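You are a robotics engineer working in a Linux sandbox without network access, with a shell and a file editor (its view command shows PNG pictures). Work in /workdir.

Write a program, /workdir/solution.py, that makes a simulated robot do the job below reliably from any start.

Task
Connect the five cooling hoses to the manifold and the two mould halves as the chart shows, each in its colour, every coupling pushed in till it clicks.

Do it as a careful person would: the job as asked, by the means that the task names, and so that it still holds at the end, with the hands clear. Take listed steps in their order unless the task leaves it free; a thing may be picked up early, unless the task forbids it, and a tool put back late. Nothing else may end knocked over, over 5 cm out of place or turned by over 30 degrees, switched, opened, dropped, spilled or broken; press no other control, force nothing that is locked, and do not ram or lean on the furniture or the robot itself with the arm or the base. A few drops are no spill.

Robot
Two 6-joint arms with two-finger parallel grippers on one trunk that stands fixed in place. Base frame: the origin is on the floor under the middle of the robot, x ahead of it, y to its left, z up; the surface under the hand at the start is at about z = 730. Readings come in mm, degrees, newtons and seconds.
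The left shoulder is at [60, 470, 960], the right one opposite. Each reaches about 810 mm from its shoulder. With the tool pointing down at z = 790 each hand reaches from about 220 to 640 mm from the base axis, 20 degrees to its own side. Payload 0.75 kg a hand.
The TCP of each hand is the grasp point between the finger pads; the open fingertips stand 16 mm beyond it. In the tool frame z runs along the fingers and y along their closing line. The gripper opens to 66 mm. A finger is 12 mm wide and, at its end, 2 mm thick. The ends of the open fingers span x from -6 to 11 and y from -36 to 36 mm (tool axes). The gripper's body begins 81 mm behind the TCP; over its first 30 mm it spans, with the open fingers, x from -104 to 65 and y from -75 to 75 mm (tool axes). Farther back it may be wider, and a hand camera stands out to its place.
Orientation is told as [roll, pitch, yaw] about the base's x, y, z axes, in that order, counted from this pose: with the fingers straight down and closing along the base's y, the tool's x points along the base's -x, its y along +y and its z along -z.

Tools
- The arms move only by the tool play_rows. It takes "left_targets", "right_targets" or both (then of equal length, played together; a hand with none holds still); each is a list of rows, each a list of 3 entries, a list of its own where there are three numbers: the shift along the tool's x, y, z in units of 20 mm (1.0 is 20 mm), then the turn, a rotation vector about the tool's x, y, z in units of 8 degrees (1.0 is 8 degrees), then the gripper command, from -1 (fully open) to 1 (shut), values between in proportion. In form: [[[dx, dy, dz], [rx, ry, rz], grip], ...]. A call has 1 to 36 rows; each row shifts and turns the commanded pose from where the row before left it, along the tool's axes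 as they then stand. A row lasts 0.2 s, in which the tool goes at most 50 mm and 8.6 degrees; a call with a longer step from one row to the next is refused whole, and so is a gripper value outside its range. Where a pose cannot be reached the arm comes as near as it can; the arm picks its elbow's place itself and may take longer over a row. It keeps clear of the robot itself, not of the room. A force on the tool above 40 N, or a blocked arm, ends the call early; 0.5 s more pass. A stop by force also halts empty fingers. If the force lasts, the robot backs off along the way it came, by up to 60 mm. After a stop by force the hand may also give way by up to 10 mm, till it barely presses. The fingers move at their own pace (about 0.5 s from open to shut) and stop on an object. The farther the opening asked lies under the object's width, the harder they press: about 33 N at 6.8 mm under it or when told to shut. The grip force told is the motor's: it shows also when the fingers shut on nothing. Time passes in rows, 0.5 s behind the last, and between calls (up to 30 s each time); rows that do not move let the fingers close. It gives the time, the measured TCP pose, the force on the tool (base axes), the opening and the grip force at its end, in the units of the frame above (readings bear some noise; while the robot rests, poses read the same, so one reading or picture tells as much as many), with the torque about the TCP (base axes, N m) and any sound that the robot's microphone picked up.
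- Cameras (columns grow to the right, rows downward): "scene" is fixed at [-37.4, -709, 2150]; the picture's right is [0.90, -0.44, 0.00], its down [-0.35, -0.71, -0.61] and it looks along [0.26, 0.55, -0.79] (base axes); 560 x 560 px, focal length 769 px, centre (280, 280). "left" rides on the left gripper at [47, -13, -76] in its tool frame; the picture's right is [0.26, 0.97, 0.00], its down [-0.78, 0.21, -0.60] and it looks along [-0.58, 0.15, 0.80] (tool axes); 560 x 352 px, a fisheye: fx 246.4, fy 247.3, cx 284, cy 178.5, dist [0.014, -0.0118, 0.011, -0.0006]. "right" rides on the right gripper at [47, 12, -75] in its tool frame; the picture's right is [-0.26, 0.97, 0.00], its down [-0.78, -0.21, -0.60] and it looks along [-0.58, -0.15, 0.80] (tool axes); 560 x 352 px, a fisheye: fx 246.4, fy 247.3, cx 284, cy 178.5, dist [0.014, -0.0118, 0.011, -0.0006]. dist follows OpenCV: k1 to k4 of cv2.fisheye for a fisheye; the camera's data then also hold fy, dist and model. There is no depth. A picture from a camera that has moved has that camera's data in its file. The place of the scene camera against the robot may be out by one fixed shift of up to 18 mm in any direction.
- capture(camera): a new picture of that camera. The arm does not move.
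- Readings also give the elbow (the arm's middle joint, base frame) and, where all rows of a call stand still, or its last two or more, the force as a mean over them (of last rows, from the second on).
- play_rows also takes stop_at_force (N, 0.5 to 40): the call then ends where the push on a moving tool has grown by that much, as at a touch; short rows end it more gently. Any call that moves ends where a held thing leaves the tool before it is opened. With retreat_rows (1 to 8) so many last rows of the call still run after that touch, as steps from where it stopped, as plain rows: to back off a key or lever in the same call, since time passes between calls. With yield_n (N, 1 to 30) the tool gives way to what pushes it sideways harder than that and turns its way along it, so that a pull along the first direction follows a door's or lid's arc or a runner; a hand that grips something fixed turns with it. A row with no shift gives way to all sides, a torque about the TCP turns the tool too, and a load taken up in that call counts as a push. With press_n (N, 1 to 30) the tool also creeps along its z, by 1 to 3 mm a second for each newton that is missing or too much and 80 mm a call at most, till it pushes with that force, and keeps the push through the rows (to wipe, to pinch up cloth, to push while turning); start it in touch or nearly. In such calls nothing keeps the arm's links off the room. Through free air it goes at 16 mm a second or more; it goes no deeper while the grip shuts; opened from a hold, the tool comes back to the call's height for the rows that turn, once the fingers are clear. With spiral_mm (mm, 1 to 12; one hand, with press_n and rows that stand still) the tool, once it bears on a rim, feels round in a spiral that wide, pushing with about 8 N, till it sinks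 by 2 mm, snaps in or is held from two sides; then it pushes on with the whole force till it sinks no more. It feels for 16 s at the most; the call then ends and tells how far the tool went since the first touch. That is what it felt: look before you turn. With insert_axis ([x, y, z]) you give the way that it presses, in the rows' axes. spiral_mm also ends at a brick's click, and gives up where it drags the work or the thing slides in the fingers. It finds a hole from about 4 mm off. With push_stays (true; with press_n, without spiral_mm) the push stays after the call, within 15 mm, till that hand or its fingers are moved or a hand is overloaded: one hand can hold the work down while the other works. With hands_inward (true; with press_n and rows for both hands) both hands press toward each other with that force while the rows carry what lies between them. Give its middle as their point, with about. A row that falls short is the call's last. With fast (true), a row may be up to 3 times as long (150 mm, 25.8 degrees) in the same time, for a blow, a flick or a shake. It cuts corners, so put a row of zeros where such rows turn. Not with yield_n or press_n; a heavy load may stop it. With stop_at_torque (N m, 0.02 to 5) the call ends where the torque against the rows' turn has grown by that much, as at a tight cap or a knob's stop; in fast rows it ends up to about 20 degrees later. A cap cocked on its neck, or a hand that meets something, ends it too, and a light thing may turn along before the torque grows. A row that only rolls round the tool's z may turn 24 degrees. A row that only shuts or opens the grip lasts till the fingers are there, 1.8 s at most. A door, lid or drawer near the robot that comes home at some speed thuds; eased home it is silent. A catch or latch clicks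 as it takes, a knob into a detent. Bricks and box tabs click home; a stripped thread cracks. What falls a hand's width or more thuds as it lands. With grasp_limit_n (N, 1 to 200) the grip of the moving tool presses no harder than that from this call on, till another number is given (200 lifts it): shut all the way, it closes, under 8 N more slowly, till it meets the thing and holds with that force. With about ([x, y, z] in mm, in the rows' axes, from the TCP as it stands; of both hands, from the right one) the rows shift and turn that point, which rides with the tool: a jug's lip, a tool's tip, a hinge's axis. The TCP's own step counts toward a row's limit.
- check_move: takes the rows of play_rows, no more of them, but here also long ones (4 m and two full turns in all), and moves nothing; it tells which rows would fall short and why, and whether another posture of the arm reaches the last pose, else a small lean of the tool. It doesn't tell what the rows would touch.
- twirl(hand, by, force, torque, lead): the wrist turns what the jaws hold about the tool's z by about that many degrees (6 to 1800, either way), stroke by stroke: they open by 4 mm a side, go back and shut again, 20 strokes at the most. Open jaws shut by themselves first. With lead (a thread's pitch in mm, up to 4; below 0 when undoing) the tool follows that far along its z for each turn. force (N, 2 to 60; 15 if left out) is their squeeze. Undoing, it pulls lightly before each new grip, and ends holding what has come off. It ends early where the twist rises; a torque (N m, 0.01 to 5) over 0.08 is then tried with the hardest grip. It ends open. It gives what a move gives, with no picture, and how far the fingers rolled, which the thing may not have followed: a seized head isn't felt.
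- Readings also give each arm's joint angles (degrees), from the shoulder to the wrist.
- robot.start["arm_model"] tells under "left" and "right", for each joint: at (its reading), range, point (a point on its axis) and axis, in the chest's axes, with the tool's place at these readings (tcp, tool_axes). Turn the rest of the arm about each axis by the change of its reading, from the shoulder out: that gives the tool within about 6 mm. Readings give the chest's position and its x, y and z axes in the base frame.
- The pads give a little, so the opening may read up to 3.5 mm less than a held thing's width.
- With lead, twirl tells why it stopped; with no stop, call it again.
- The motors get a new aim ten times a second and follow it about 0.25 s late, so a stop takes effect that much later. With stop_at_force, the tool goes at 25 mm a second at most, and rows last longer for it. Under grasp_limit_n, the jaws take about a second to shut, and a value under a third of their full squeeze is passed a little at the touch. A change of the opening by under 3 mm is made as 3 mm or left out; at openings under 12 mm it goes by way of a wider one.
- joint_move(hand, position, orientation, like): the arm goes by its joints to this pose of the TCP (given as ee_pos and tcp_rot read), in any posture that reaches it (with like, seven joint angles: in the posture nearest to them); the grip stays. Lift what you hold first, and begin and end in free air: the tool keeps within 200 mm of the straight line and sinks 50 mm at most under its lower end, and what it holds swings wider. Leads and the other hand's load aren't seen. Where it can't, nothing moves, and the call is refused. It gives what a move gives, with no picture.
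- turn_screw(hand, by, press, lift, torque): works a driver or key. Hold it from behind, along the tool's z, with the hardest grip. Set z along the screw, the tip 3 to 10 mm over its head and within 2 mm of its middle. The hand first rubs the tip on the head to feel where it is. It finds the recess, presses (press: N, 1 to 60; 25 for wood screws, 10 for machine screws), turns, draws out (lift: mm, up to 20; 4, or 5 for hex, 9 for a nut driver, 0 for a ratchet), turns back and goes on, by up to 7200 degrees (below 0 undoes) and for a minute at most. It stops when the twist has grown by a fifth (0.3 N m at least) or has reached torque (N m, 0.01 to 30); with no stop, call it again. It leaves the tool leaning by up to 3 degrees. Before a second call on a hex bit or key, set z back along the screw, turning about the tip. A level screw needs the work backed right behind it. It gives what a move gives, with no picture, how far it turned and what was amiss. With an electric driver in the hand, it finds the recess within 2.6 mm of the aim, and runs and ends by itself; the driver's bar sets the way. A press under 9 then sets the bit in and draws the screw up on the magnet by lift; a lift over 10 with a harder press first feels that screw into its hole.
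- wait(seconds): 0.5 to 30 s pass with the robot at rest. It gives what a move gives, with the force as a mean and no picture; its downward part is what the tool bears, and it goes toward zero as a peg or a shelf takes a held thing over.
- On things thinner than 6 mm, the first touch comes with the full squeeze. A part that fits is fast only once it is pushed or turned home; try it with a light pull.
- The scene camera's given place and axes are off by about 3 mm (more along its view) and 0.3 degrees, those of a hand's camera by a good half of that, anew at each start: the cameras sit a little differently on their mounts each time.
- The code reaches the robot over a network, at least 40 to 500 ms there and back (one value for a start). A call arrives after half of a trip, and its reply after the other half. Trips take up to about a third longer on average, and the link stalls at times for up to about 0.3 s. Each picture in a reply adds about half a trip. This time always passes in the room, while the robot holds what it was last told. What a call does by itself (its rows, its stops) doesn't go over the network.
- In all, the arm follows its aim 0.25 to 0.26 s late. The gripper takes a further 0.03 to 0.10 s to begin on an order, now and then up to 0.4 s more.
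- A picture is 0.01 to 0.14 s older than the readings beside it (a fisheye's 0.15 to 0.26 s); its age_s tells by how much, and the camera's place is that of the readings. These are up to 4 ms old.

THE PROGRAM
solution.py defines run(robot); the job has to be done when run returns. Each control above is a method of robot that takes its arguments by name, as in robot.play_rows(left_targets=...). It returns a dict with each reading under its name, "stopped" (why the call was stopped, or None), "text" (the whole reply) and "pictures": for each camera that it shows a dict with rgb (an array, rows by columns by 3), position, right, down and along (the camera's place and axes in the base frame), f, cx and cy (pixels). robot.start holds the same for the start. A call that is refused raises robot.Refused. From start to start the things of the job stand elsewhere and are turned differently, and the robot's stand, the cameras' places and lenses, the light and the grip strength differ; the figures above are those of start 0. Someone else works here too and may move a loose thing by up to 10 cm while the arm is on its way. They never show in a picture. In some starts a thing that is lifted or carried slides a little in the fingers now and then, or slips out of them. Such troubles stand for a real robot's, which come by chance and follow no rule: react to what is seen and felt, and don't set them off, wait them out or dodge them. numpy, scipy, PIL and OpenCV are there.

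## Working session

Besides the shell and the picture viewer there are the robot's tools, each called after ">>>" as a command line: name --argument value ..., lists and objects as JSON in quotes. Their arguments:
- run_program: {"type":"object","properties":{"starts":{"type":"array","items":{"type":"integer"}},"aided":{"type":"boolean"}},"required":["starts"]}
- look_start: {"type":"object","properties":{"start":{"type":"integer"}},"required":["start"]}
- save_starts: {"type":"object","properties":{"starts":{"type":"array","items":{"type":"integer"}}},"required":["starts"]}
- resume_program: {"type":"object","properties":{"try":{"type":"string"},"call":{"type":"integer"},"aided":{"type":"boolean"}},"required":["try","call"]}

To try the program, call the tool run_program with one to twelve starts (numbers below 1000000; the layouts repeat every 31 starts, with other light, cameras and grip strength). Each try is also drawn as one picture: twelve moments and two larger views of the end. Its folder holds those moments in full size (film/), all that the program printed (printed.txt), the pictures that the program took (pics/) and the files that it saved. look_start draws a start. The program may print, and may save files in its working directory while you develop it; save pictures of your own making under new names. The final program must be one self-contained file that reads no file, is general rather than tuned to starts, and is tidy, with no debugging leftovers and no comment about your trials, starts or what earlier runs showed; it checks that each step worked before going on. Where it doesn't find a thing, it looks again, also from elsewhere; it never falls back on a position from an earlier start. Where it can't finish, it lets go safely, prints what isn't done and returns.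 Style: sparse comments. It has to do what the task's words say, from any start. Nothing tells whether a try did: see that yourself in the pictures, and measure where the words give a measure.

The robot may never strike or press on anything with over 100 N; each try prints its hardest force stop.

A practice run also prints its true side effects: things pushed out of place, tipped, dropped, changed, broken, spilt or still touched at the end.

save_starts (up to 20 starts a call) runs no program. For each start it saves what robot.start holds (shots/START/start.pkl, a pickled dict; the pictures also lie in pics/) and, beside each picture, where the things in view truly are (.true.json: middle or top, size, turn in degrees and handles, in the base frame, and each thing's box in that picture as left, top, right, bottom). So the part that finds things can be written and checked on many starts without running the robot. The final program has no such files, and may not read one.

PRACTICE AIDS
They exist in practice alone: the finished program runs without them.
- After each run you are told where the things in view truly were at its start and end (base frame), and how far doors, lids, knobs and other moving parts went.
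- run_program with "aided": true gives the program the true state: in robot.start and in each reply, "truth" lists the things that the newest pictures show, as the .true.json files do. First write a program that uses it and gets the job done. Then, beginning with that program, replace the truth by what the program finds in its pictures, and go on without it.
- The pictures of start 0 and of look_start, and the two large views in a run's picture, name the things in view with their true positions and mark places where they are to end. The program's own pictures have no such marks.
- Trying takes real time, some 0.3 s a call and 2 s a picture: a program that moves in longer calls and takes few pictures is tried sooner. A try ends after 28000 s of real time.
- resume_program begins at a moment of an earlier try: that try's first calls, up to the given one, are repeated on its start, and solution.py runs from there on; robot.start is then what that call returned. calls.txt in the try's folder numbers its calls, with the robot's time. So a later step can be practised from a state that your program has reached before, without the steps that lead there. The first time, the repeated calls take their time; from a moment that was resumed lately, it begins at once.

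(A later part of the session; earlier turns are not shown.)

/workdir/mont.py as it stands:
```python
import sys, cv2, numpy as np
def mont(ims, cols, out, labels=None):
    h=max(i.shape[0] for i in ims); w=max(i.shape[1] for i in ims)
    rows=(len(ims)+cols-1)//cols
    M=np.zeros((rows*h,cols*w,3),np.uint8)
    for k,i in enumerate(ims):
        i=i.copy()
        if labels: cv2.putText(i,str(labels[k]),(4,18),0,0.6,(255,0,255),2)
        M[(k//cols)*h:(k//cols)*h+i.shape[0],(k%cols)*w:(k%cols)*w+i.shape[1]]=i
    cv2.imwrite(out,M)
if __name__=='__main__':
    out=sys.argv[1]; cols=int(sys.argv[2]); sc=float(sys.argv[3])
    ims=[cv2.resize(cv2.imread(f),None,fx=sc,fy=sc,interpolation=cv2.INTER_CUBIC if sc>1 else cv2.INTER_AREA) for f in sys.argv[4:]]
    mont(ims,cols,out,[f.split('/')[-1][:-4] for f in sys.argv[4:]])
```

```bash
cd /workdir; cat src/a_geo.py src/b_view.py
```

```text
"""Connects the five cooling hoses of the cup mould as its chart shows.

Lengths are in mm. Unless told otherwise, places are in the mould's frame: the origin is on the
table under socket A, x runs into the sockets, y to the left along their row and z up.
"""
from contextlib import suppress
from dataclasses import dataclass, replace
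from itertools import combinations, islice, product

import cv2
import numpy as np
from scipy import ndimage as ndi
from scipy.spatial import cKDTree
from scipy.spatial.transform import Rotation

SIDES = ('left', 'right')
AHEAD, LEFT, UP = np.eye(3)
TOOL_DOWN = np.diag([-1., 1., -1.])
JOINTS = [0, 1, 3, 4, 5, 6]
TABLE_HEIGHT = 730.

CHART = (('blue', 'A', '1'), ('red', 'B', '3'), ('blue', '2', 'C'), ('red', '4', 'F'), ('yellow', 'D', 'E'))
COLOUR_AT = {socket: colour for colour, *sockets in CHART for socket in sockets}
COLOURS = ('red', 'blue', 'yellow')
BRASS = COLOURS.index('yellow')
HOSE_LENGTH = {'red': 420., 'blue': 420., 'yellow': 250.}
HOSE_RADIUS = 4.
SLEEVE_RADIUS = 8.
HALF_COUPLING = 24.
SEATED = 12.
LATCH_DEPTH = 14.

SOCKET_HEIGHT = 46.
RING_RADIUS = 10.
MOUTH = np.array([-1., 0., -.4])
SOCKETS = {name: np.array([0., -along, SOCKET_HEIGHT])
           for name, along in zip('AB1234CDEF', (0, 44, 146, 190, 234, 278, 368, 412, 456, 500))}
SOCKET_PAINT = ['grey'] * 2 + ['blue'] * 2 + ['red'] * 2 + ['grey'] * 4
BLOCKS = (('grey', (1, -87, 0), (106, 43, 86)), ('blue', (1, -212, 0), (60, -113, 86)),
          ('red', (1, -311, 0), (60, -212, 86)), ('grey', (1, -530, 0), (106, -338, 86)),
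          ('grey', (35, -500, 86), (100, -368, 122)))
KEEP_OUT = (((-300, -1000, 0), (300, -685, 55)), ((135, -700, 0), (300, 100, 400)))
ROBOT_STAND = (-500, -1000, 0), (175, 1000, 838)
TABLE_EDGE = -263.
TABLE_TOP = (-255, -660), (0, 165)
LAY_DOWN = (-225, -600), (-60, 110)
TRAVEL_HEIGHT = 175.
CARRY_HEIGHT = 85.

# Poses of the left and the right hand: x, y, z, yaw, pitch, roll.
PARKED = {'left': np.array([-220, 110, 215, 0, 0, 0.]), 'right': np.array([-220, -800, 215, 0, 0, 0.])}
SURVEY_STOPS = np.array([[(-237, -125, 185, -20, 10, 10), (-238, -470, 185, 32, 27, 0)],
                         [(-96, -20, 185, -5, -25, -15), (-236, -378, 185, 0, 27, 5)],
                         [(-60, -105, 185, -10, 0, -18), (-95, -475, 185, -5, -25, 20)],
                         [(-238, -190, 185, -20, 20, 0), (-104, -570, 185, 20, -26, 0)]], float)
CHECK_STOPS = [(side, sockets, np.array([-5, y, 135, 0, 0, 0.]))
               for side, sockets, y in (('left', 'AB1', -60), ('left', '1234', -200), ('right', 'CDEF', -445))]

# Sections of a finger: tool z, half width along x, inner and outer face beyond the half opening.
FINGER = np.array([(20, 6, 0, 2), (0, 13, 1, 7), (-20, 19, 2, 15), (-35, 24, 3, 21),
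                   (-50, 27, 4, 24), (-62, 22, 4, 24), (-77, 21, 4, 24)], float)
FINGER_TIP = FINGER[0, 0]
HELD_POINT = np.array([0., 0., 14.])


# ---------------------------------------------------------------- geometry

def norm(v):
    return np.linalg.norm(v, axis=-1)


def unit(v):
    return v / (norm(v)[..., None] + 1e-12)


def cross(a, b):
    return np.stack([a[..., 1] * b[..., 2] - a[..., 2] * b[..., 1],
                     a[..., 2] * b[..., 0] - a[..., 0] * b[..., 2],
                     a[..., 0] * b[..., 1] - a[..., 1] * b[..., 0]], -1)


def rot(w):
    return cv2.Rodrigues(np.asarray(w, float))[0]


def rotvec(R):
    return Rotation.from_matrix(R).as_rotvec()


def heading(yaw, rise=0.):
    yaw, rise = np.broadcast_arrays(np.radians(yaw), np.radians(rise))
    return np.stack([np.cos(yaw) * np.cos(rise), np.sin(yaw) * np.cos(rise), np.sin(rise)], -1)


def yaw_of(v):
    return np.degrees(np.arctan2(v[..., 1], v[..., 0]))


def rise_of(v):
    return np.degrees(np.arcsin(np.clip(unit(v)[..., 2], -1, 1)))


def wrap(degrees):
    return (degrees + 180) % 360 - 180


def ramp(v, low, high):
    return np.clip((v - low) / (high - low), 0, 1)


def box_distance(points, low, high):
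    outside = np.maximum(np.subtract(low, points), points - np.asarray(high))
    return norm(np.maximum(outside, 0)) + np.minimum(outside.max(-1), 0)


def block_distance(points):
    return np.min([box_distance(points, low, high) for _, low, high in BLOCKS], 0)


def finger_points(opening, sections=FINGER):
    """Outline points in the tool frame, by finger and section."""
    return np.array([[[(x, side * (opening / 2 + y), z) for x in np.linspace(-half, half, 5) for y in (inner, outer)]
                      for z, half, inner, outer in sections] for side in (-1, 1)])


def tool_frame(pose):
    """The TCP's place and axes for a pose: x, y, z of the held point, then yaw, pitch and roll."""
    yaw, pitch, roll = np.radians(pose[3:])
    R = rot(UP * yaw) @ rot(AHEAD * roll) @ rot(-LEFT * pitch) @ TOOL_DOWN
    return pose[:3] - R @ HELD_POINT, R


def pose_of(p, R):
    yaw, roll, nod = Rotation.from_matrix(R @ TOOL_DOWN).as_euler('ZXY', degrees=True)
    return np.r_[p + R @ HELD_POINT, yaw, -nod, roll]


def moved(pose, shift):
    return pose + np.r_[shift, 0, 0, 0]


class Chain:
    """Kinematics of one arm in the base frame, from the robot's own description."""

    def __init__(self, model, chest):
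        self.at = np.radians(np.array(model['at'])[JOINTS])
        self.limits = np.radians(np.array(model['range'])[JOINTS].T + [[1], [-1]])
        self.points = np.array(model['point'])[JOINTS] + chest
        self.axes = unit(np.array(model['axis'])[JOINTS])
        self.p = np.array(model['tcp']) + chest
        self.R = Rotation.from_matrix(np.array(model['tool_axes']).T).as_matrix()
        self.shoulder, elbow, wrist = self.points[[1, 2, 4]]
        self.links = norm(elbow - self.shoulder), norm(wrist - elbow)
        self.wrist = (wrist - self.p) @ self.R
        self.arm_at = self._arm_angles(wrist - self.shoulder)
        basis = np.array([self.axes[3], self.axes[4], cross(self.axes[3], self.axes[4])]).T
        self.basis = Rotation.from_matrix(basis).as_matrix()
        self.wrist_at = np.arctan2(-self.axes[5] @ self.basis[:, 2], self.axes[5] @ self.basis[:, 0])

    def frames(self, q):
        R, t, axes, points = np.eye(3), np.zeros(3), [], []
        for a, c, turn in zip(self.axes, self.points, q - self.at):
            axes.append(R @ a)
            points.append(R @ c + t)
            Ri = rot(a * turn)
            t = t + R @ (c - Ri @ c)
            R = R @ Ri
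        return R @ self.p + t, R @ self.R, np.array(axes), np.array(points)

    def fk(self, q):
        return self.frames(q)[:2]

    def _arm_angles(self, d):
        upper, fore = self.links
        reach = np.clip(norm(d), 100, upper + fore - 3)
        lift = np.arctan2(d[2], np.hypot(*d[:2])) + np.arccos((upper ** 2 + reach ** 2 - fore ** 2) / (2 * upper * reach))
        bend = np.arccos((reach ** 2 - upper ** 2 - fore ** 2) / (2 * upper * fore))
        return np.array([np.arctan2(d[1], d[0]) * self.axes[0, 2], -lift, bend])

    def spare_reach(self, p, R):
        return sum(self.links) - norm(p + R @ self.wrist - self.shoulder)

    def ik(self, p, R, like=None):
        """Joints for a pose, or as near as the arm reaches, with the wrist nearest to like."""
        turns = self._arm_angles(p + R @ self.wrist - self.shoulder) - self.arm_at
        upper = rot(self.axes[0] * turns[0]) @ rot(self.axes[1] * (turns[1] + turns[2]))
        M = self.basis.T @ upper.T @ R @ self.R.T @ self.basis @ rot(LEFT * self.wrist_at)
        wrist = np.array([np.arctan2(M[1, 0], -M[2, 0]), np.arccos(np.clip(M[0, 0], -1, 1)), np.arctan2(M[0, 1], M[0, 2])])
        both = self.at[3:] + [wrist, wrist * [1, -1, 1] + [np.pi, 0, np.pi]] - LEFT * self.wrist_at
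        near = np.zeros(3) if like is None else like[3:]
        both = near + (both - near + np.pi) % (2 * np.pi) - np.pi
        return np.r_[self.at[:3] + turns, both[np.abs(both - near)[:, 0].argmin()]]

    def well_within_limits(self, q):
        return np.minimum(q - self.limits[0], self.limits[1] - q).min() > np.radians(4)


# ---------------------------------------------------------------- pictures

class View:
    """A hand camera's picture, its colour maps and where it was taken."""

    def __init__(self, data, tool, opening):
        self.f = np.array([data['f'], data.get('fy', data['f'])], float)
        self.c = np.array([data['cx'], data['cy']], float)
        self.k = data['dist']
        axes = Rotation.from_matrix(np.array([data['right'], data['down'], data['along']]).T).as_matrix()
        self.mount = (data['position'] - tool[0]) @ tool[1], tool[1].T @ axes
        self.p, self.R = self.mount
        height, width = data['rgb'].shape[:2]
        self.grid = np.dstack(np.meshgrid(np.arange(width), np.arange(height)))
        self.free = self._free_of_fingers(opening)
        self._colour_maps(data['rgb'])

    def _bend(self, t):
        t2, k = t * t, self.k
        return 1 + t2 * (k[0] + t2 * (k[1] + t2 * (k[2] + t2 * k[3])))

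    def pixels(self, Q):
        r = np.hypot(Q[..., 0], Q[..., 1]) + 1e-9
        t = np.minimum(np.arctan2(r, Q[..., 2]), 1.6)
        return Q[..., :2] * (t * self._bend(t) / r)[..., None] * self.f + self.c

    def project(self, points):
        return self.pixels((points - self.p) @ self.R)

    def rays(self, uv):
        x = (uv - self.c) / self.f
        t = r = norm(x) + 1e-9
        for _ in range(3):
            t = r / self._bend(t)
        return np.concatenate([x * (np.sin(t) / r)[..., None], np.cos(t)[..., None]], -1) @ self.R.T

    def on_level(self, uv, height):
        d = self.rays(uv)
        return self.p + d * ((height - self.p[2]) / np.minimum(d[..., 2:], -1e-3))

    def _free_of_fingers(self, opening):
        hidden = (norm((self.grid - self.c) / self.f) > 1.09).astype(np.uint8)
        for finger in np.round(self.project(finger_points(opening))).astype(np.int32):
            for a, b in zip(finger, finger[1:]):
                cv2.fillConvexPoly(hidden, cv2.convexHull(np.vstack([a, b])), 1)
        return cv2.dilate(hidden, cv2.getStructuringElement(cv2.MORPH_ELLIPSE, (11, 11))) == 0

    def _colour_maps(self, rgb):
        """How red, blue and yellow each pixel is, with the greys balanced. Brass counts as yellow."""
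        image = cv2.GaussianBlur(rgb.astype(np.float32), (0, 0), .6)
        some = image[::3, ::3][self.free[::3, ::3]]
        grey = some[(some.max(1) < 245) & (some.min(1) > 50) & (some.min(1) > .72 * some.max(1))]
        if len(grey) > 200:
            image *= 1 / np.median(grey / grey.mean(1, keepdims=True), 0)
        r, g, b = cv2.split(image)
        self.light = np.maximum(np.maximum(r, g), b)
        scale = self.light + 25
        hue = (g - b) / np.maximum(r - b, 8)
        warm = ramp((r - b) / scale, .1, .42) * ramp(hue, 1.7, 1.3)
        golden = ramp(hue, .25, .5)
        blue = ramp((b - r) / scale, .12, .42) * ramp((b - g) / scale, 0, .1)
        maps = np.dstack([warm * (1 - golden), blue, warm * golden])
        filled = cv2.morphologyEx(maps, cv2.MORPH_CLOSE, cv2.getStructuringElement(cv2.MORPH_ELLIPSE, (9, 9)))
        self.maps = np.where(rgb.max(2, keepdims=True) > 245, filled, maps)
        self.gold = (np.minimum(r, g) - b) / scale

    def mind_blocks(self):
        """Notes how far off the blocks are at each pixel, and how well each colour can be told there."""
        steps = 1 / (self.rays(self.grid[::2, ::2]) + 1e-9)
        depth, painted = np.full(steps.shape[:2], 2000.), np.zeros(steps.shape)
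        for paint, low, high in BLOCKS:
            a, b = (low - self.p) * steps, (high - self.p) * steps
            near, far = np.minimum(a, b).max(-1), np.maximum(a, b).min(-1)
            hit = (0 < near) & (near < np.minimum(far, depth))
            depth[hit], painted[hit] = near[hit], [paint == colour for colour in COLOURS]
        size = self.light.shape[::-1]
        self.depth = cv2.resize(cv2.erode(depth, np.ones((3, 3))).astype(np.float32), size)
        painted = cv2.resize(cv2.dilate(painted, np.ones((7, 7))).astype(np.float32), size)
        self.plain = 1 - painted
        return self

    def rings(self):
        """Brass rings in the picture: middle, long diameter and the paint around them."""
        contours, tree = cv2.findContours((self.gold > .2).astype(np.uint8), cv2.RETR_CCOMP, cv2.CHAIN_APPROX_NONE)
        ellipses = [fitted_ellipse(c) for c in contours]
        found = []
        for ellipse, (_, _, _, parent) in zip(ellipses, tree[0] if contours else ()):
            if ellipse is None or (parent >= 0 and ellipses[parent] is not None):
                continue
            middle, axes = ellipse
            if parent >= 0:
                axes = axes * 1.9
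            turns = heading(np.arange(0, 360, 30))[:, :2] @ axes
            inside, rim = sample(self.light, middle[None])[0], sample(self.light, middle + .75 * turns)
            if inside > .75 * np.percentile(rim, 70) or np.mean(sample(self.gold, middle + .75 * turns) > .12) < .7:
                continue
            red, blue = np.mean(sample(self.maps, middle + 1.45 * turns) > .5, 0)[:2]
            paint = 'grey' if max(red, blue) < .4 else 'red' if red > blue else 'blue'
            found.append((middle, 2 * norm(axes).max(), paint))
        return found


def fitted_ellipse(contour):
    if len(contour) < 20:
        return None
    middle, (short, long), turn = cv2.fitEllipse(contour)
    if short < 3 or short < .35 * long or abs(cv2.contourArea(contour) / (np.pi * short * long / 4) - 1) > .06:
        return None
    return np.array(middle), heading([turn, turn + 90])[:, :2] * [[short / 2 + .4], [long / 2 + .4]]


def sample(image, uv):
    """Bilinear values of an image at pixels; zero outside it."""
    flat = uv.reshape(-1, 2).astype(np.float32)
    padded = np.pad(flat, ((0, -len(flat) % 256), (0, 0))).reshape(-1, 256, 2)
    values = cv2.remap(image, padded, None, cv2.INTER_LINEAR)
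    return values.reshape(-1, *image.shape[2:])[:len(flat)].reshape(uv.shape[:-1] + image.shape[2:])
```

```bash
cd /workdir; cat src/c_cal.py src/d_arm.py; cat ev.sh sh.sh t4.py shot.py tops.py
```

```text
# ---------------------------------------------------------------- where the arms truly are

class Calibration:
    """Kalman filter on the socket rings for the mould's place and each arm's errors.

    An arm has lasting joint offsets, offsets that fade as its posture changes, and a camera mount.
    """
    LASTING = np.radians([1, 1, 1, 2.5, 2.5, 4])
    FADING = np.radians([.2, .3, .3, .4, .4, .5])
    MOUNT = np.r_[np.radians([.15] * 3), [1.2] * 3]
    RINGS = np.array(list(SOCKETS.values()))

    def __init__(self, chains):
        self.chains = chains
        self.x = np.zeros(40)
        self.x[2] = TABLE_HEIGHT
        self.P = np.diag(np.r_[60, 60, 4, np.radians(4), np.tile(np.r_[self.LASTING, self.FADING, self.MOUNT], 2)] ** 2)
        self.found = False
        self.seen_at = {side: chains[side].at for side in SIDES}
        self.sightings = dict.fromkeys(SIDES, 0)

    @staticmethod
    def part(side, which):
        first = 4 + 18 * SIDES.index(side) + 6 * which
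        return np.arange(first, first + 6)

    def kept(self, side, q):
        return np.exp(-np.abs(q - self.seen_at[side]).max() / np.radians(20))

    def offsets(self, side, q, x=None):
        x = self.x if x is None else x
        return x[self.part(side, 0)] + x[self.part(side, 1)] * self.kept(side, q)

    def to_base(self, p, R):
        turn = rot(UP * self.x[3])
        return p @ turn.T + self.x[:3], turn @ R

    def tool(self, side, q, x=None):
        x = self.x if x is None else x
        p, R = self.chains[side].fk(q + self.offsets(side, q, x))
        turn = rot(UP * x[3])
        return (p - x[:3]) @ turn, turn.T @ R

    def place(self, view, side, q, x=None):
        x = self.x if x is None else x
        p, R = view.tool = self.tool(side, q, x)
        mount = x[self.part(side, 2)]
        view.p, view.R = p + R @ (view.mount[0] + mount[3:]), R @ rot(mount[:3]) @ view.mount[1]
        return view

    def observe(self, view, side, q, taken):
        """Learns from the rings of the empty sockets in a picture and places it. Gives the sockets seen."""
        fading, keep = self.part(side, 1), .9 * self.kept(side, q)
        self.x[fading] *= keep
        self.P[fading] *= keep
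        self.P[:, fading] *= keep
        self.P[fading, fading] += (1 - keep ** 2) * self.FADING ** 2
        self.seen_at[side] = q
        rings, pairs = view.rings(), {}
        if self.found or self._first_guess(self.place(view, side, q), rings):
            x = self.x
            for _ in range(4):
                pixels, H = self._linearise(view, side, q, x)
                pixels = pixels + H @ (self.x - x)
                pairs = self._match(view, rings, pixels, H, taken)
                if not pairs:
                    break
                H = H[list(pairs)].reshape(-1, len(x))
                gain = self.P @ H.T @ np.linalg.inv(H @ self.P @ H.T + np.eye(len(H)) * .7 ** 2)
                x = self.x + gain @ np.ravel([rings[i][0] - pixels[j] for j, i in pairs.items()])
            if pairs:
                self.x, self.P = x, self.P - gain @ H @ self.P
                self.P = (self.P + self.P.T) / 2
                self.found = True
                self.sightings[side] += len(pairs) > 1
        self.place(view, side, q)
        return [list(SOCKETS)[j] for j in pairs]

    def _first_guess(self, view, rings):
        """Places the mould roughly by two rings on the same half of the manifold."""
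        for a, b in combinations(rings, 2):
            if a[2] == b[2] != 'grey':
                p, q = view.on_level(np.array([a[0], b[0]]), SOCKET_HEIGHT)
                if abs(abs(p[1] - q[1]) - 44) < 14 and abs(p[0] - q[0]) < 20:
                    self.x[:2] += ((p + q) / 2 - self.RINGS[SOCKET_PAINT.index(a[2])] + 22 * LEFT)[:2]
                    return True
        return False

    def _linearise(self, view, side, q, x):
        H = np.zeros((len(self.RINGS), 2, len(x)))
        pixels = self.place(view, side, q, x).project(self.RINGS)
        for i in np.r_[0:4, self.part(side, 0), self.part(side, 2)]:
            H[..., i] = (self.place(view, side, q, x + 1e-4 * np.eye(len(x))[i]).project(self.RINGS) - pixels) / 1e-4
        H[..., self.part(side, 1)] = H[..., self.part(side, 0)]
        self.place(view, side, q, x)
        return pixels, H

    def _match(self, view, rings, pixels, H, taken):
        """The jointly most likely pairing of sockets with rings, if it is clearly the best."""
        size = 2 * RING_RADIUS * view.f[0] / norm(self.RINGS - view.p)
        allowed = [(j, i) for j, socket in enumerate(SOCKETS) for i, ring in enumerate(rings)
                   if socket not in taken and ring[2] == SOCKET_PAINT[j] and .75 < ring[1] / size[j] < 1.45]
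        H = H.reshape(-1, len(self.x))
        options = {}
        for seed in allowed:
            mean, cov = pixels.ravel().copy(), H @ self.P @ H.T + np.eye(len(H)) * .8 ** 2
            pairs, gain, left = {}, 0., [seed]
            while left:
                misses = [rings[i][0] - mean[2 * j:2 * j + 2] for j, i in left]
                spreads = [cov[2 * j:2 * j + 2, 2 * j:2 * j + 2] for j, _ in left]
                costs = [miss @ np.linalg.solve(S, miss) for miss, S in zip(misses, spreads)]
                n = int(np.argmin(costs))
                if costs[n] > 20:
                    break
                j, pairs[left[n][0]] = left[n]
                gain += 11 - costs[n] / 2 - np.log(np.linalg.det(spreads[n])) / 2
                K = cov[:, 2 * j:2 * j + 2] @ np.linalg.inv(spreads[n])
                mean, cov = mean + K @ misses[n], cov - K @ cov[2 * j:2 * j + 2]
                left = [(j, i) for j, i in allowed if j not in pairs and i not in pairs.values()]
            options[frozenset(pairs.items())] = gain
        ranked = sorted(options, key=options.get, reverse=True)
        if not ranked or options[ranked[0]] < 5:
            return {}
        rivals = [options[other] for other in ranked[1:] if not other & ranked[0]]
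        return {} if rivals and rivals[0] > options[ranked[0]] - 4 else dict(ranked[0])


# ---------------------------------------------------------------- moving the arms

class Setback(Exception):
    """A step did not work and has to be planned anew."""


class Arm:
    """One arm. Its aim leads the joints by their friction, their sag and any wanted push."""
    FRICTION = np.radians([.22, .52, .28, .06, .04, .08])
    STIFFNESS = np.array([100, 250, 230, 40, 130, 35.])
    MOST_LEAD = np.radians(6.6)

    def __init__(self, side, calibration, reply):
        self.side, self.calibration, self.chain = side, calibration, calibration.chains[side]
        self.grip, self.laden = -1., False
        self.camera, self.farther = None, 0.
        self.read(reply)
        self.aim, self.sag, self.lean = self.q, np.zeros(6), np.zeros(6)

    def read(self, reply):
        axes = Rotation.from_euler('xyz', reply[self.side + '_tcp_rot'], degrees=True).as_matrix() @ TOOL_DOWN
        self.told = np.array(reply[self.side + '_ee_pos'], float), axes
        coarse = np.radians(np.array(reply[self.side + '_joint angles'])[JOINTS])
        fine = self.chain.ik(*self.told, coarse)
        self.q = fine if np.abs(fine - coarse).max() < .005 else coarse
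        self.opening = reply[self.side + '_gripper_width']
        self.force = np.array(reply[self.side + '_contact_force'])

    def pose(self):
        return pose_of(*self.calibration.tool(self.side, self.q))

    def joints(self, pose, like=None):
        """The joint readings at which the tool truly has this pose."""
        p, R = self.calibration.to_base(*tool_frame(pose))
        q = self.chain.ik(p, R, like)
        return q - self.calibration.offsets(self.side, q)

    def spare_reach(self, pose):
        return self.chain.spare_reach(*self.calibration.to_base(*tool_frame(pose)))

    def path(self, poses, start=None, q=None, pace=18):
        """Joints along straight lines through the poses."""
        q = self.q if q is None else q
        if start is None:
            start = self.pose()
            start[3] = poses[0][3] + wrap(start[3] - poses[0][3])
        path = []
        for a, b in zip([start, *poses], poses):
            for t in np.linspace(0, 1, int(max(norm(b[:3] - a[:3]) / pace, np.abs(b - a)[3:].max() / 5)) + 2)[1:]:
                q = self.joints(a + t * (b - a), q)
                path.append(q)
        return path

    def give(self, force, q):
        """How far the joints yield to a force with which the held point pushes."""
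        p, R, axes, points = self.chain.frames(q)
        return cross(axes, p + R @ HELD_POINT - points) @ force / 1000 / self.STIFFNESS

    def hardest_push(self, q):
        """The push toward the sockets beyond which the arm would count as blocked."""
        return self.MOST_LEAD / np.abs(self.give(AHEAD, q)).max()

    def rows(self, path, force):
        rows, last, give = [], self.q, self.give(force, self.q)
        for q in path:
            goal = np.clip(q, *self.chain.limits)
            going = np.abs(goal - last) > np.radians(.04)
            self.lean = np.where(going, np.sign(goal - last), self.lean)
            last = np.where(going, goal, last)
            rows += self._rows_to(goal + self.sag + self.lean * self.FRICTION + give)
        return rows

    def _rows_to(self, aim):
        (a, A), (b, B) = self.chain.fk(self.aim), self.chain.fk(aim)
        turn = np.degrees(rotvec(A.T @ B))
        if norm(b - a) > 42 or norm(turn) > 8 or np.abs(aim - self.aim).max() > np.radians(12):
            return self._rows_to((self.aim + aim) / 2) + self._rows_to(aim)
        self.aim = aim
        return [[((b - a) @ A / 20).tolist(), (turn / 8).tolist(), self.grip]]

    def still(self, count):
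        return [[[0, 0, 0], [0, 0, 0], self.grip]] * count

    def learn_sag(self):
        self.sag = np.clip(self.aim - self.q - self.lean * self.FRICTION, -.15, .15)


class Rig:
    """The robot with both arms and their cameras."""

    def __init__(self, robot):
        self.robot = robot
        chest = np.array(robot.start['chest position'])
        self.calibration = Calibration({side: Chain(robot.start['arm_model'][side], chest) for side in SIDES})
        self.arms = [Arm(side, self.calibration, robot.start) for side in SIDES]
        self.clicked = False
        self.plugged = set()

    def other(self, arm):
        return self.arms[arm is self.arms[0]]

    def _listen(self, reply):
        self.clicked |= any(sound in str(reply.get('heard')) for sound in ('snap', 'click'))

    def _send(self, rows):
        length = max(map(len, rows.values()))
        rows = {arm.side + '_targets': own + arm.still(length - len(own)) for arm, own in rows.items()}
        for first in range(0, length, 36):
            try:
                reply = self.robot.play_rows(**{name: own[first:first + 36] for name, own in rows.items()})
                stopped = reply['stopped']
            except self.robot.Refused as refusal:
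                reply, stopped = self.robot.wait(seconds=.5), str(refusal)
            self._listen(reply)
            for arm in self.arms:
                arm.read(reply)
                if stopped and arm.side + '_targets' in rows:
                    arm.aim = arm.q
            if stopped:
                raise Setback(stopped)

    def play(self, paths, force=np.zeros(3), free=True, rest=1):
        """Plays paths of joints for one arm or both; free says that nothing is being touched."""
        self._send({arm: arm.rows(path, force) + arm.still(rest) for arm, path in paths.items()})
        for arm in paths if free else ():
            arm.learn_sag()

    def move(self, arm, *poses, pace=18, **how):
        self.play({arm: arm.path(poses, pace=pace)}, **how)

    def swing(self, poses):
        """Takes hands to poses by the joints' shortest way, high over the table."""
        self.play({arm: list(np.linspace(arm.q, arm.joints(pose), 3)[1:]) for arm, pose in poses.items()}, rest=2)

    def settle(self, arm, pose, within=1., tries=3):
        for _ in range(tries):
            if norm(arm.pose()[:3] - pose[:3]) < within:
                return
            self.move(arm, pose)

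    def jaws(self, arm, opening):
        arm.grip = float(np.clip(1 - opening / 33, -1, 1))
        self._send({arm: arm.still(1)})

    def look(self, arm, *taken):
        reply = self.robot.capture(camera=arm.side)
        self._listen(reply)
        view = View(reply['pictures'][arm.side], arm.told, arm.opening)
        arm.camera = view.mount[0]
        view.sockets = self.calibration.observe(view, arm.side, arm.q, self.plugged | set(taken))
        return view.mind_blocks()

grep -E "^[0-9]+ (survey|PLUG|SHIFT|SETBACK|RESEAT|END)" runs/$1/out.txt | sed 's/  */ /g;s/\[ /[/g;s/ cpu.*//;s/survey \([0-9]*\).*/#\1/' | awk '/#/{printf "\n%s ", $2; next} {printf "%s | ", $0}' | cut -c1-250; echo
# sh.sh run from to
awk -v a=$2 -v b=$3 '$1>=a && $1<=b' runs/$1/out.txt | grep -vE "^[0-9]+ +(option|red|blue|yellow|seated|survey)" | sed 's/; the commanded.*//;s/  */ /g;s/\[ /[/g' | cut -c1-190
# offline planning: t4.py run:surveytag ...
exec(open('t5.py').read().split("if __name__")[0])
def tag(n): return ''
def show(j): pass
class Done(Exception): pass
def pick(rig,g): raise Done
_L={}
def mkjob(run,tg):
    if run not in _L: _L.clear(); _L[run]=rawlog(run)
    L=_L[run]; idx=[i for i,e in enumerate(L) if e[0]=='capture' and e[3]['tag']=='survey_'+tg][:8]
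    class R: start=L[0][2]
    job=Job(R); vars(job.rig.calibration).update(L[min(idx[-1]+1,len(L)-1)][3]['cal'])
    job.plugged|=L[idx[0]][3]['job']['plugged']; job.vain_rounds=L[idx[0]][3]['job']['vain_rounds']
    job.survey=Survey([view_at(L,i) for i in idx]); job.hoses=[h for c in COLOURS for h in job.survey.hoses(c,job.plugged,[])]
    for h in job.hoses:
        if len(h.sockets())<2: pr('  ', h.colour, h.sure, *['%s %.0f m%.2f' % (e.socket or e.centre, yaw_of(e.axis), e.match) for e in h.ends], h.line[-1] if len(h.ends) < 2 else '')
    return job
if __name__=='__main__':
  ims=[]
  for a in sys.argv[1:]:
    print('==',a); job=mkjob(*a.split(':')); t=time.time()
    try: print(job.step())
    except Done: pass
    print('time %.1f'%(time.time()-t)); ims.append(cv2.resize(topview(job.survey,job.hoses),None,fx=.6,fy=.6,interpolation=cv2.INTER_AREA))
  mont(ims,3,'v/a.png',sys.argv[1:])
exec(open('t5.py').read().split("if __name__")[0])
ims=[];names=[];last=None
for a in sys.argv[1:]:
    run,cs=a.split(':'); L=rawlog(run)
    for c in cs.split(','):
        v=view_at(L,int(c)-L[0][3]['base']); im=v.rgb[...,::-1].copy()
        k,_=cv2.findContours(v.free.astype(np.uint8),cv2.RETR_LIST,cv2.CHAIN_APPROX_NONE); cv2.drawContours(im,k,-1,(0,255,0),1)
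        ims.append(im); names.append('%s %s'%(run,c))
mont(ims,3,'v/a.png',names)
import sys,cv2
from mont import mont
r=sys.argv[1]; ks=[int(a) for a in sys.argv[2:]]
mont([cv2.resize(cv2.imread('runs/%s/top%02d.png'%(r,k)),None,fx=.55,fy=.55,interpolation=cv2.INTER_AREA) for k in ks],3,'v/a.png',ks)
```

```bash
cd /workdir; for r in 029_start54 029_start50 029_start68; do echo == $r; sh ev.sh $r; done; cat t5.py
```

```text
== 029_start54

#1 28 PLUG yellow E left [-39.7 -309.8 12.1 -70.2 18.1 7. ] 30.0 | 86 SETBACK the coupling sits badly in the fingers | 
#2 101 PLUG yellow E right [-115.8 -531.2 12.7 -84.9 23. 0. ] 30.0 | 
#3 168 SHIFT yellow 1 right False [-146.4 -357.3 7.2 99.4 13. 0. ] 22.0 by [-132.1 -443.5 123. 99.4 20. 0. ] 123.0 to [-120. -385. 30. 84.4 20. 0. ] | 
#4 202 PLUG yellow D right [-153.4 -260.2 14.1 91.3 23.7 0. ] 30.0 | 214 SETBACK the fingers came down on something | 
#5 231 PLUG yellow D left [-153.9 -260.6 14.9 91.2 10.1 -7. ] 30.0 | 
#6 290 PLUG blue 2 left [-37.8 -113.6 10.9 52.3 16.7 -7. ] 21.0 | 301 SETBACK the fingers came down on something | 
#7 318 PLUG blue A left [-186.7 29.8 9.4 85. 20.3 0. ] 30.0 | 
#8 364 PLUG blue 1 left [-244.1 -336.8 11.1 -98.1 17.1 -20. ] 30.0 | 
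#9 409 SHIFT red 0 left False [-51.7 -49.6 6.2 -94.9 -1.7 0. ] 22.0 by [-89.6 -105. 85. -94.9 0. 0. ] 85.0 to [-90. -100. 30. -94.9 0. 0. ] | 
#10 445 PLUG blue C right [-223.1 -529.2 12.8 -101.6 19.4 -14. ] 30.0 | 
#11 504 PLUG blue 2 left [-33.1 -89.6 9.8 28.8 19.4 0. ] 30.0 | 
#12 585 SHIFT red 1 left False [-147.7 -89.7 8.1 83.2 28. 0. ] 22.0 by [-157.2 -168.9 85. 83.2 20. 0. ] 85.0 to [-135. -145. 30. 83.2 20. 0. ] | 
#13 619 PLUG red F right [-163.6 -569. 10.9 -94.2 20.2 0. ] 30.0 | 
#14 662 PLUG red 4 left [-156.7 -147.2 9.2 72.1 21.4 0. ] 30.0 | 686 SETBACK the hose is caught | 
#15 709 SHIFT red 1 left True [-166.8 -168.6 10.6 -114.1 22.2 -13. ] 30.0 by [-147.9 -154.2 85. -114.1 20. 0. ] 85.0 to [-120. -130. 30. -84.1 20. 0. ] | 
#16 743 PLUG red 4 left [-129.5 -142.5 9.3 70.9 21.4 0. ] 30.0 | 765 SETBACK the hose is caught | 
#17 788 PLUG red 4 left [-142.8 -166.6 7.9 66.8 17.5 0. ] 25.0 | 801 SETBACK the fingers came down on something | 
#18 824 PLUG red 4 left [-142.7 -164.6 9.4 66.5 20.8 0. ] 25.0 | 835 SETBACK the fingers came down on something | 
#19 858 PLUG red 4 left [-142.8 -163.8 11. 66.9 21.4 -7. ] 25.0 | 868 SETBACK the fingers came down on something | 
#20 891 PLUG red 4 left [-142.6 -163.1 9.4 66.7 21.5 0. ] 25.0 | 901 SETBACK the fingers came down on something | 
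#21 924 SHIFT red 1 left False [-167. -239.3 8.8 78.5 20. 13. ] 17.0 by [-174.3 -333.6 108. 78.5 20. 0. ] 108.0 to [-180. -205. 30. 93.5 20. 0. ] | 
#22 961 SHIFT red 1 left False [-161. -193.8 34.7 62.2 -21.6 0. ] 22.0 by [-176.7 -223.6 85.8 62.2 0. 0. ] 85.0 to [-180. -160. 30. 92.2 0. 0. ] | 
#23 995 PLUG red 4 left [-170.4 -149.1 12.9 65.5 5.8 -14. ] 21.0 | 
#24 1080 PLUG red B left [-88.8 -58.8 9.4 82.2 22.3 0. ] 30.0 | 
#25 1127 SHIFT red 1 right False [-131. -381.4 6.1 -75.9 1. 0. ] 22.0 by [-144.3 -328.1 85. -75.9 0. 0. ] 85.0 to [-150. -355. 30. -105.9 0. 0. ] | 1148 END False ['1', '2', '4', 'A', 'B', 'C', 'D', 'E', 'F'] | 

== 029_start50

#1 28 PLUG yellow E left [-78.8 -361.6 10.2 -89.9 21.3 7. ] 30.0 | 
#2 75 PLUG yellow D right [-130.5 -257.1 13.6 73.1 27.4 14. ] 30.0 | 
#3 133 PLUG blue 2 left [-183.8 -80.9 10. 84.8 21.1 0. ] 25.0 | 
#4 191 PLUG blue C right [-223.8 -528.2 12.2 -94.7 20.5 -14. ] 30.0 | 
#5 237 PLUG red B left [-112. 19.3 9. 83.8 20.3 0. ] 30.0 | 
#6 291 PLUG red 3 left [-171.2 -393.6 9.5 -81. 20.1 0. ] 30.0 | 
#7 336 PLUG blue A left [-204.4 34.4 9.7 86.7 19.9 7. ] 30.0 | 
#8 383 PLUG blue 1 left [-236. -336.1 12. -93.2 20.3 -20. ] 30.0 | 
#9 429 SHIFT red 1 right True [-43.1 -483.6 11.8 87.9 17.1 -13. ] 30.0 by [-85. -499.3 85. 87.9 20. 0. ] 85.0 to [-105. -520. 30. 87.9 20. 0. ] | 
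#10 463 PLUG red F right [-104.2 -515.6 10. -95.9 19.5 0. ] 30.0 | 468 SETBACK it is not where it was | 
#11 491 PLUG red F right [-104.2 -515. 11. -95.4 19.3 7. ] 30.0 | 496 SETBACK it is not where it was | 
#12 519 PLUG red F right [-103.7 -515.2 10.8 -95.5 19. -7. ] 30.0 | 524 SETBACK it is not where it was | 
#13 547 PLUG red F right [-104.1 -515.7 9.9 -96. 20.1 0. ] 30.0 | 552 SETBACK it is not where it was | 
#14 575 PLUG red 4 left [-37.6 -64.5 11.4 78.3 26. -14. ] 30.0 | 
#15 655 SHIFT red 1 left False [-219.3 -164.5 24. 154.8 8. 0. ] 17.0 by [-144.5 -199.8 175. 154.8 20. 0. ] 175.0 to [-60. -340. 30. 259.8 20. 0. ] | 
#16 684 SHIFT red 1 left False [-124.9 -64.5 59. -153.7 20. 0. ] 17.0 by [-175.3 -89.3 123. -153.7 20. 0. ] 123.0 to [-165. -10. 30. -138.7 20. 0. ] | 695 SETBACK the fingers did not shut on it | 
#17 718 SHIFT red 1 left False [-67.3 -45. 55.6 8. 16. 13. ] 22.0 by [-138.5 -66.4 107.1 8. 20. 0. ] 85.0 to [-120. 50. 30. 8. 20. 0.] | 730 SETBACK the fingers did not shut on it | 
#18 753 SHIFT red 1 left False [-40.6 -205.9 313.6 15. 89. 0. ] 22.0 by [-166.2 -239.5 314.6 15. 0. 0. ] 108.0 to [-165. 20. 30. 30. 0. 0.] | 756 SETBACK it is not where it was | 
#19 
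#20 
#21 792 SHIFT red 1 left False [-154.9 -81.5 62.3 -131.9 32.1 13. ] 22.0 by [-193.2 -108.6 153. -131.9 20. 0. ] 99.76802023508026 to [-165. -40. 30. -131.9 20. 0. ] | 805 SETBACK the fingers did not shut on it | 
#22 828 SHIFT red 1 left False [-105. -231.2 254.3 5. 89. 13. ] 22.0 by [-234.5 -242.8 255.3 5. 0. 0. ] 153.0 to [-165. -430. 30. -85. 0. 0.] | 831 SETBACK it is not where it was | 
#23 843 SHIFT red 1 left False [-137.9 -71. 60.7 -146.3 28. 13. ] 22.0 by [-184.8 -89.2 138. -146.3 20. 0. ] 138.0 to [-165. -40. 30. -131.3 20. 0. ] | 854 SETBACK the fingers did not shut on it | 
#24 877 SHIFT red 1 left False [-180. -166.6 72.3 95.5 9.8 13. ] 22.0 by [-159.8 -249.4 175. 95.5 20. 0. ] 175.0 to [-135. -220. 30. 95.5 20. 0. ] | 895 SETBACK the hose is caught | 
#25 918 END False ['1', '2', '3', '4', 'A', 'B', 'C', 'D', 'E'] | 

== 029_start68

#1 28 SHIFT blue 1 left False [-43.6 -113.8 53.2 -55.8 28. 0. ] 22.0 by [-239. -176.8 175. -55.8 0. 0. ] 175.0 to [-150. -160. 30. -85.8 0. 0. ] | 
#2 61 PLUG yellow E left [-79.2 -389.1 10.3 -95.7 22.1 7. ] 30.0 | 
#3 107 SHIFT yellow 1 right False [-146.7 -379.4 14.2 115.4 6.7 0. ] 22.0 by [-111.8 -453. 138. 115.4 20. 0. ] 138.0 to [-90. -385. 30. 100.4 20. 0. ] | 119 SETBACK the fingers came down on something | 
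#4 136 SHIFT yellow 1 right False [-139.6 -397.8 18.9 121. 7.5 0. ] 22.0 by [-97.3 -468.2 152.2 121. 20. 0. ] 131.8328812907464 to [-105. -400. 30. 91. 20. 0.] | 148 SETBACK the fingers came down on something | 
#5 165 SHIFT yellow 1 left False [-175.6 -307. 6.1 103.8 -0.9 0. ] 13.0 by [-162.9 -358.6 85. 103.8 0. 0. ] 85.0 to [-135. -295. 30. 88.8 0. 0. ] | 
#6 206 SHIFT yellow 1 left False [-160.1 -371. 6.6 -69. 6. 0. ] 13.0 by [-135.3 -435.6 123. -69. 0. 0. ] 123.0 to [-120. -355. 30. -84. 0. 0.] | 
#7 240 PLUG blue A left [-206.7 26.5 11.1 93.8 20.2 14. ] 25.0 | 
#8 284 SHIFT blue 1 left False [-168.2 -104.1 14.7 -120. 12. 0. ] 22.0 by [-125. -29.3 175. -120. 20. 0. ] 175.0 to [-60. -55. 30. -105. 20. 0.] | 
#9 313 SHIFT yellow 1 left False [-182.2 -338.5 6.6 -69. 6. 0. ] 22.0 by [-157.7 -402.2 93. -69. 0. 0. ] 93.0 to [-150. -310. 30. -84. 0. 0.] | 
#10 348 PLUG yellow D left [-197.3 -281.8 13.4 102.7 30.9 20. ] 21.0 | 
#11 392 PLUG red 3 left [-215. -298.5 11.3 -91.5 20.3 -14. ] 30.0 | 
#12 438 SHIFT red 1 left True [-237.2 101.2 10.2 91.5 0.2 26. ] 30.0 by [-213.1 101.7 85. 91.5 0. 0. ] 85.0 to [-165. 95. 30. 91.5 0. 0. ] | 
#13 472 PLUG red B left [-166.9 101.6 7.5 73.3 20.1 0. ] 30.0 | 
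#14 539 SHIFT red 1 left False [-45.4 -379.3 8.8 -84.9 20. 13. ] 22.0 by [-91.7 -286.9 108. -84.9 20. 0. ] 108.0 to [-105. -445. 30. -84.9 20. 0. ] | 
#15 571 PLUG blue 1 left [-136.5 -353.2 9.3 -104.6 19.8 0. ] 30.0 | 
#16 627 PLUG red F right [-102.4 -518.9 15.6 -94.9 -1. 0. ] 30.0 | 686 SETBACK the coupling sits badly in the fingers | 
#17 713 PLUG red F right [-96.2 -559.6 11.4 -85.4 4.6 0. ] 30.0 | 779 SETBACK the coupling did not click | 790 RESEAT F [-12. -500. 46.] | 
#18 814 SHIFT blue 1 right False [-202.7 -553.8 198.9 155.9 89. 0. ] 22.0 by [-84.1 -606.9 199.8 155.9 0. 0. ] 123.0 to [-120. -430. 30. 95.9 0. 0. ] | 817 SETBACK it is not where it was | 
#19 838 PLUG red F right [-35.8 -527.3 9.5 -29.8 22.8 0. ] 30.0 | 850 SETBACK the fingers came down on something | 
#20 873 PLUG red F right [-35.2 -525.1 10.4 -28.4 21.8 7. ] 30.0 | 954 SETBACK the coupling sits badly in the fingers | 
#21 978 PLUG red F right [-80.2 -571.1 8.9 -42.6 20.4 0. ] 30.0 | 
#22 1051 SHIFT red 1 left False [-190.3 -226. 6.5 91.5 5. 0. ] 22.0 by [-188.2 -305.7 108. 91.5 0. 0. ] 94.47792421617552 to [-105. -175. 30. 76.5 0. 0. ] | 
#23 1088 PLUG red 4 left [-100.8 -118.8 27.5 77.9 4.7 0. ] 30.0 | 
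#24 
#25 1146 END False ['1', '3', '4', 'A', 'B', 'D', 'E', 'F'] | 

exec(open('dev.py').read())
import re
def rawlog(run): return pickle.load(open('runs/'+run+'/log.pkl','rb'))
def view_at(L,i):
    """View of log entry i, placed with the calibration that the run had after it."""
    st=L[0][2]; cal=Calibration({h:Chain(st['arm_model'][h],np.array(st['chest position'])) for h in SIDES})
    vars(cal).update(L[min(i+1,len(L)-1)][3]['cal'])
    j=i
    while L[j][0]=='capture': j-=1
    side=L[i][1]['camera']; a=Arm(side,cal,L[j][2]); d=dict(L[i][2]['pictures'][side]); d['rgb']=cv2.imdecode(d['rgb'],1)
    v=View(d,a.told,a.opening); v.rgb=d['rgb']; v.side=side; v.truth=L[i][2].get('truth'); v.cal=cal; v.arm=a
    return cal.place(v,side,a.q).mind_blocks()
if __name__=='__main__':
  D=[]
  for run in sys.argv[1:]:
    L=rawlog(run); base=L[0][3]['base']; colour='red'; socket='B'
    for l in open('runs/%s/out.txt'%run):
        w=l.split()
        if len(w)>2 and w[1]=='PLUG': colour,socket=w[2],w[3]
        if len(w)>2 and w[1]=='held':
            n=[float(x) for x in re.findall(r'-?\d+\.?\d*',l)]; i=int(w[0])-base
            j=i
            while L[j][0]=='capture': j-=1
            D.append(dict(run=run,call=int(w[0]),colour=colour,socket=socket,taken=np.array(n[4:7]),pitch=round(n[8]),L=[(L[0][0],L[0][1],{k:v for k,v in L[0][2].items() if k!='pictures'},L[0][3]),L[j],L[i],(0,0,0,L[min(i+1,len(L)-1)][3])]))
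    print(run,len(D))
  pickle.dump(D,open('/tmp/held.pkl','wb'))
```

```bash
cd /workdir; python3 tops.py 029_start54 1 3 5 7 9 10 11 12 14 16 20 26
```

```text
[ WARN:0@0.121] global loadsave.cpp:275 findDecoder imread_('runs/029_start54/top26.png'): can't open/read file: check file path/integrity
Traceback (most recent call last):
  File "/workdir/tops.py", line 4, in <module>
    mont([cv2.resize(cv2.imread('runs/%s/top%02d.png'%(r,k)),None,fx=.55,fy=.55,interpolation=cv2.INTER_AREA) for k in ks],3,'v/a.png',ks)
          ~~~~~~~~~~^^^^^^^^^^^^^^^^^^^^^^^^^^^^^^^^^^^^^^^^^^^^^^^^^^^^^^^^^^^^^^^^^^^^^^^^^^^^^^^^^^^^^^^^^
cv2.error: OpenCV(4.12.0) /io/opencv/modules/imgproc/src/resize.cpp:4208: error: (-215:Assertion failed) !ssize.empty() in function 'resize'
```

View /workdir/v/a.png

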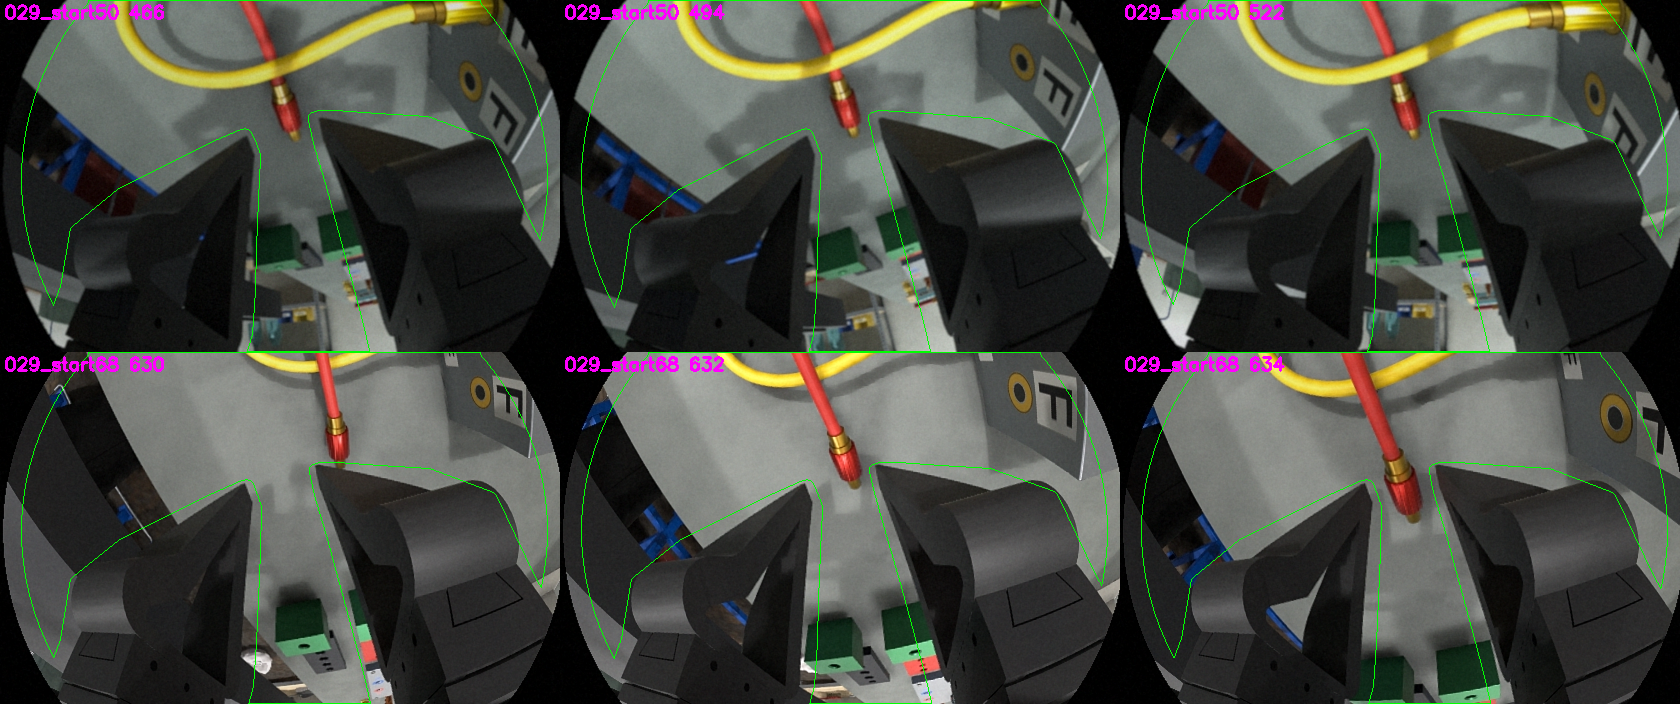

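```bash
cd /workdir; python3 tops.py 029_start54 1 3 6 7 9 10 11 12 13 14 16 23
```

```text
(no output)
```

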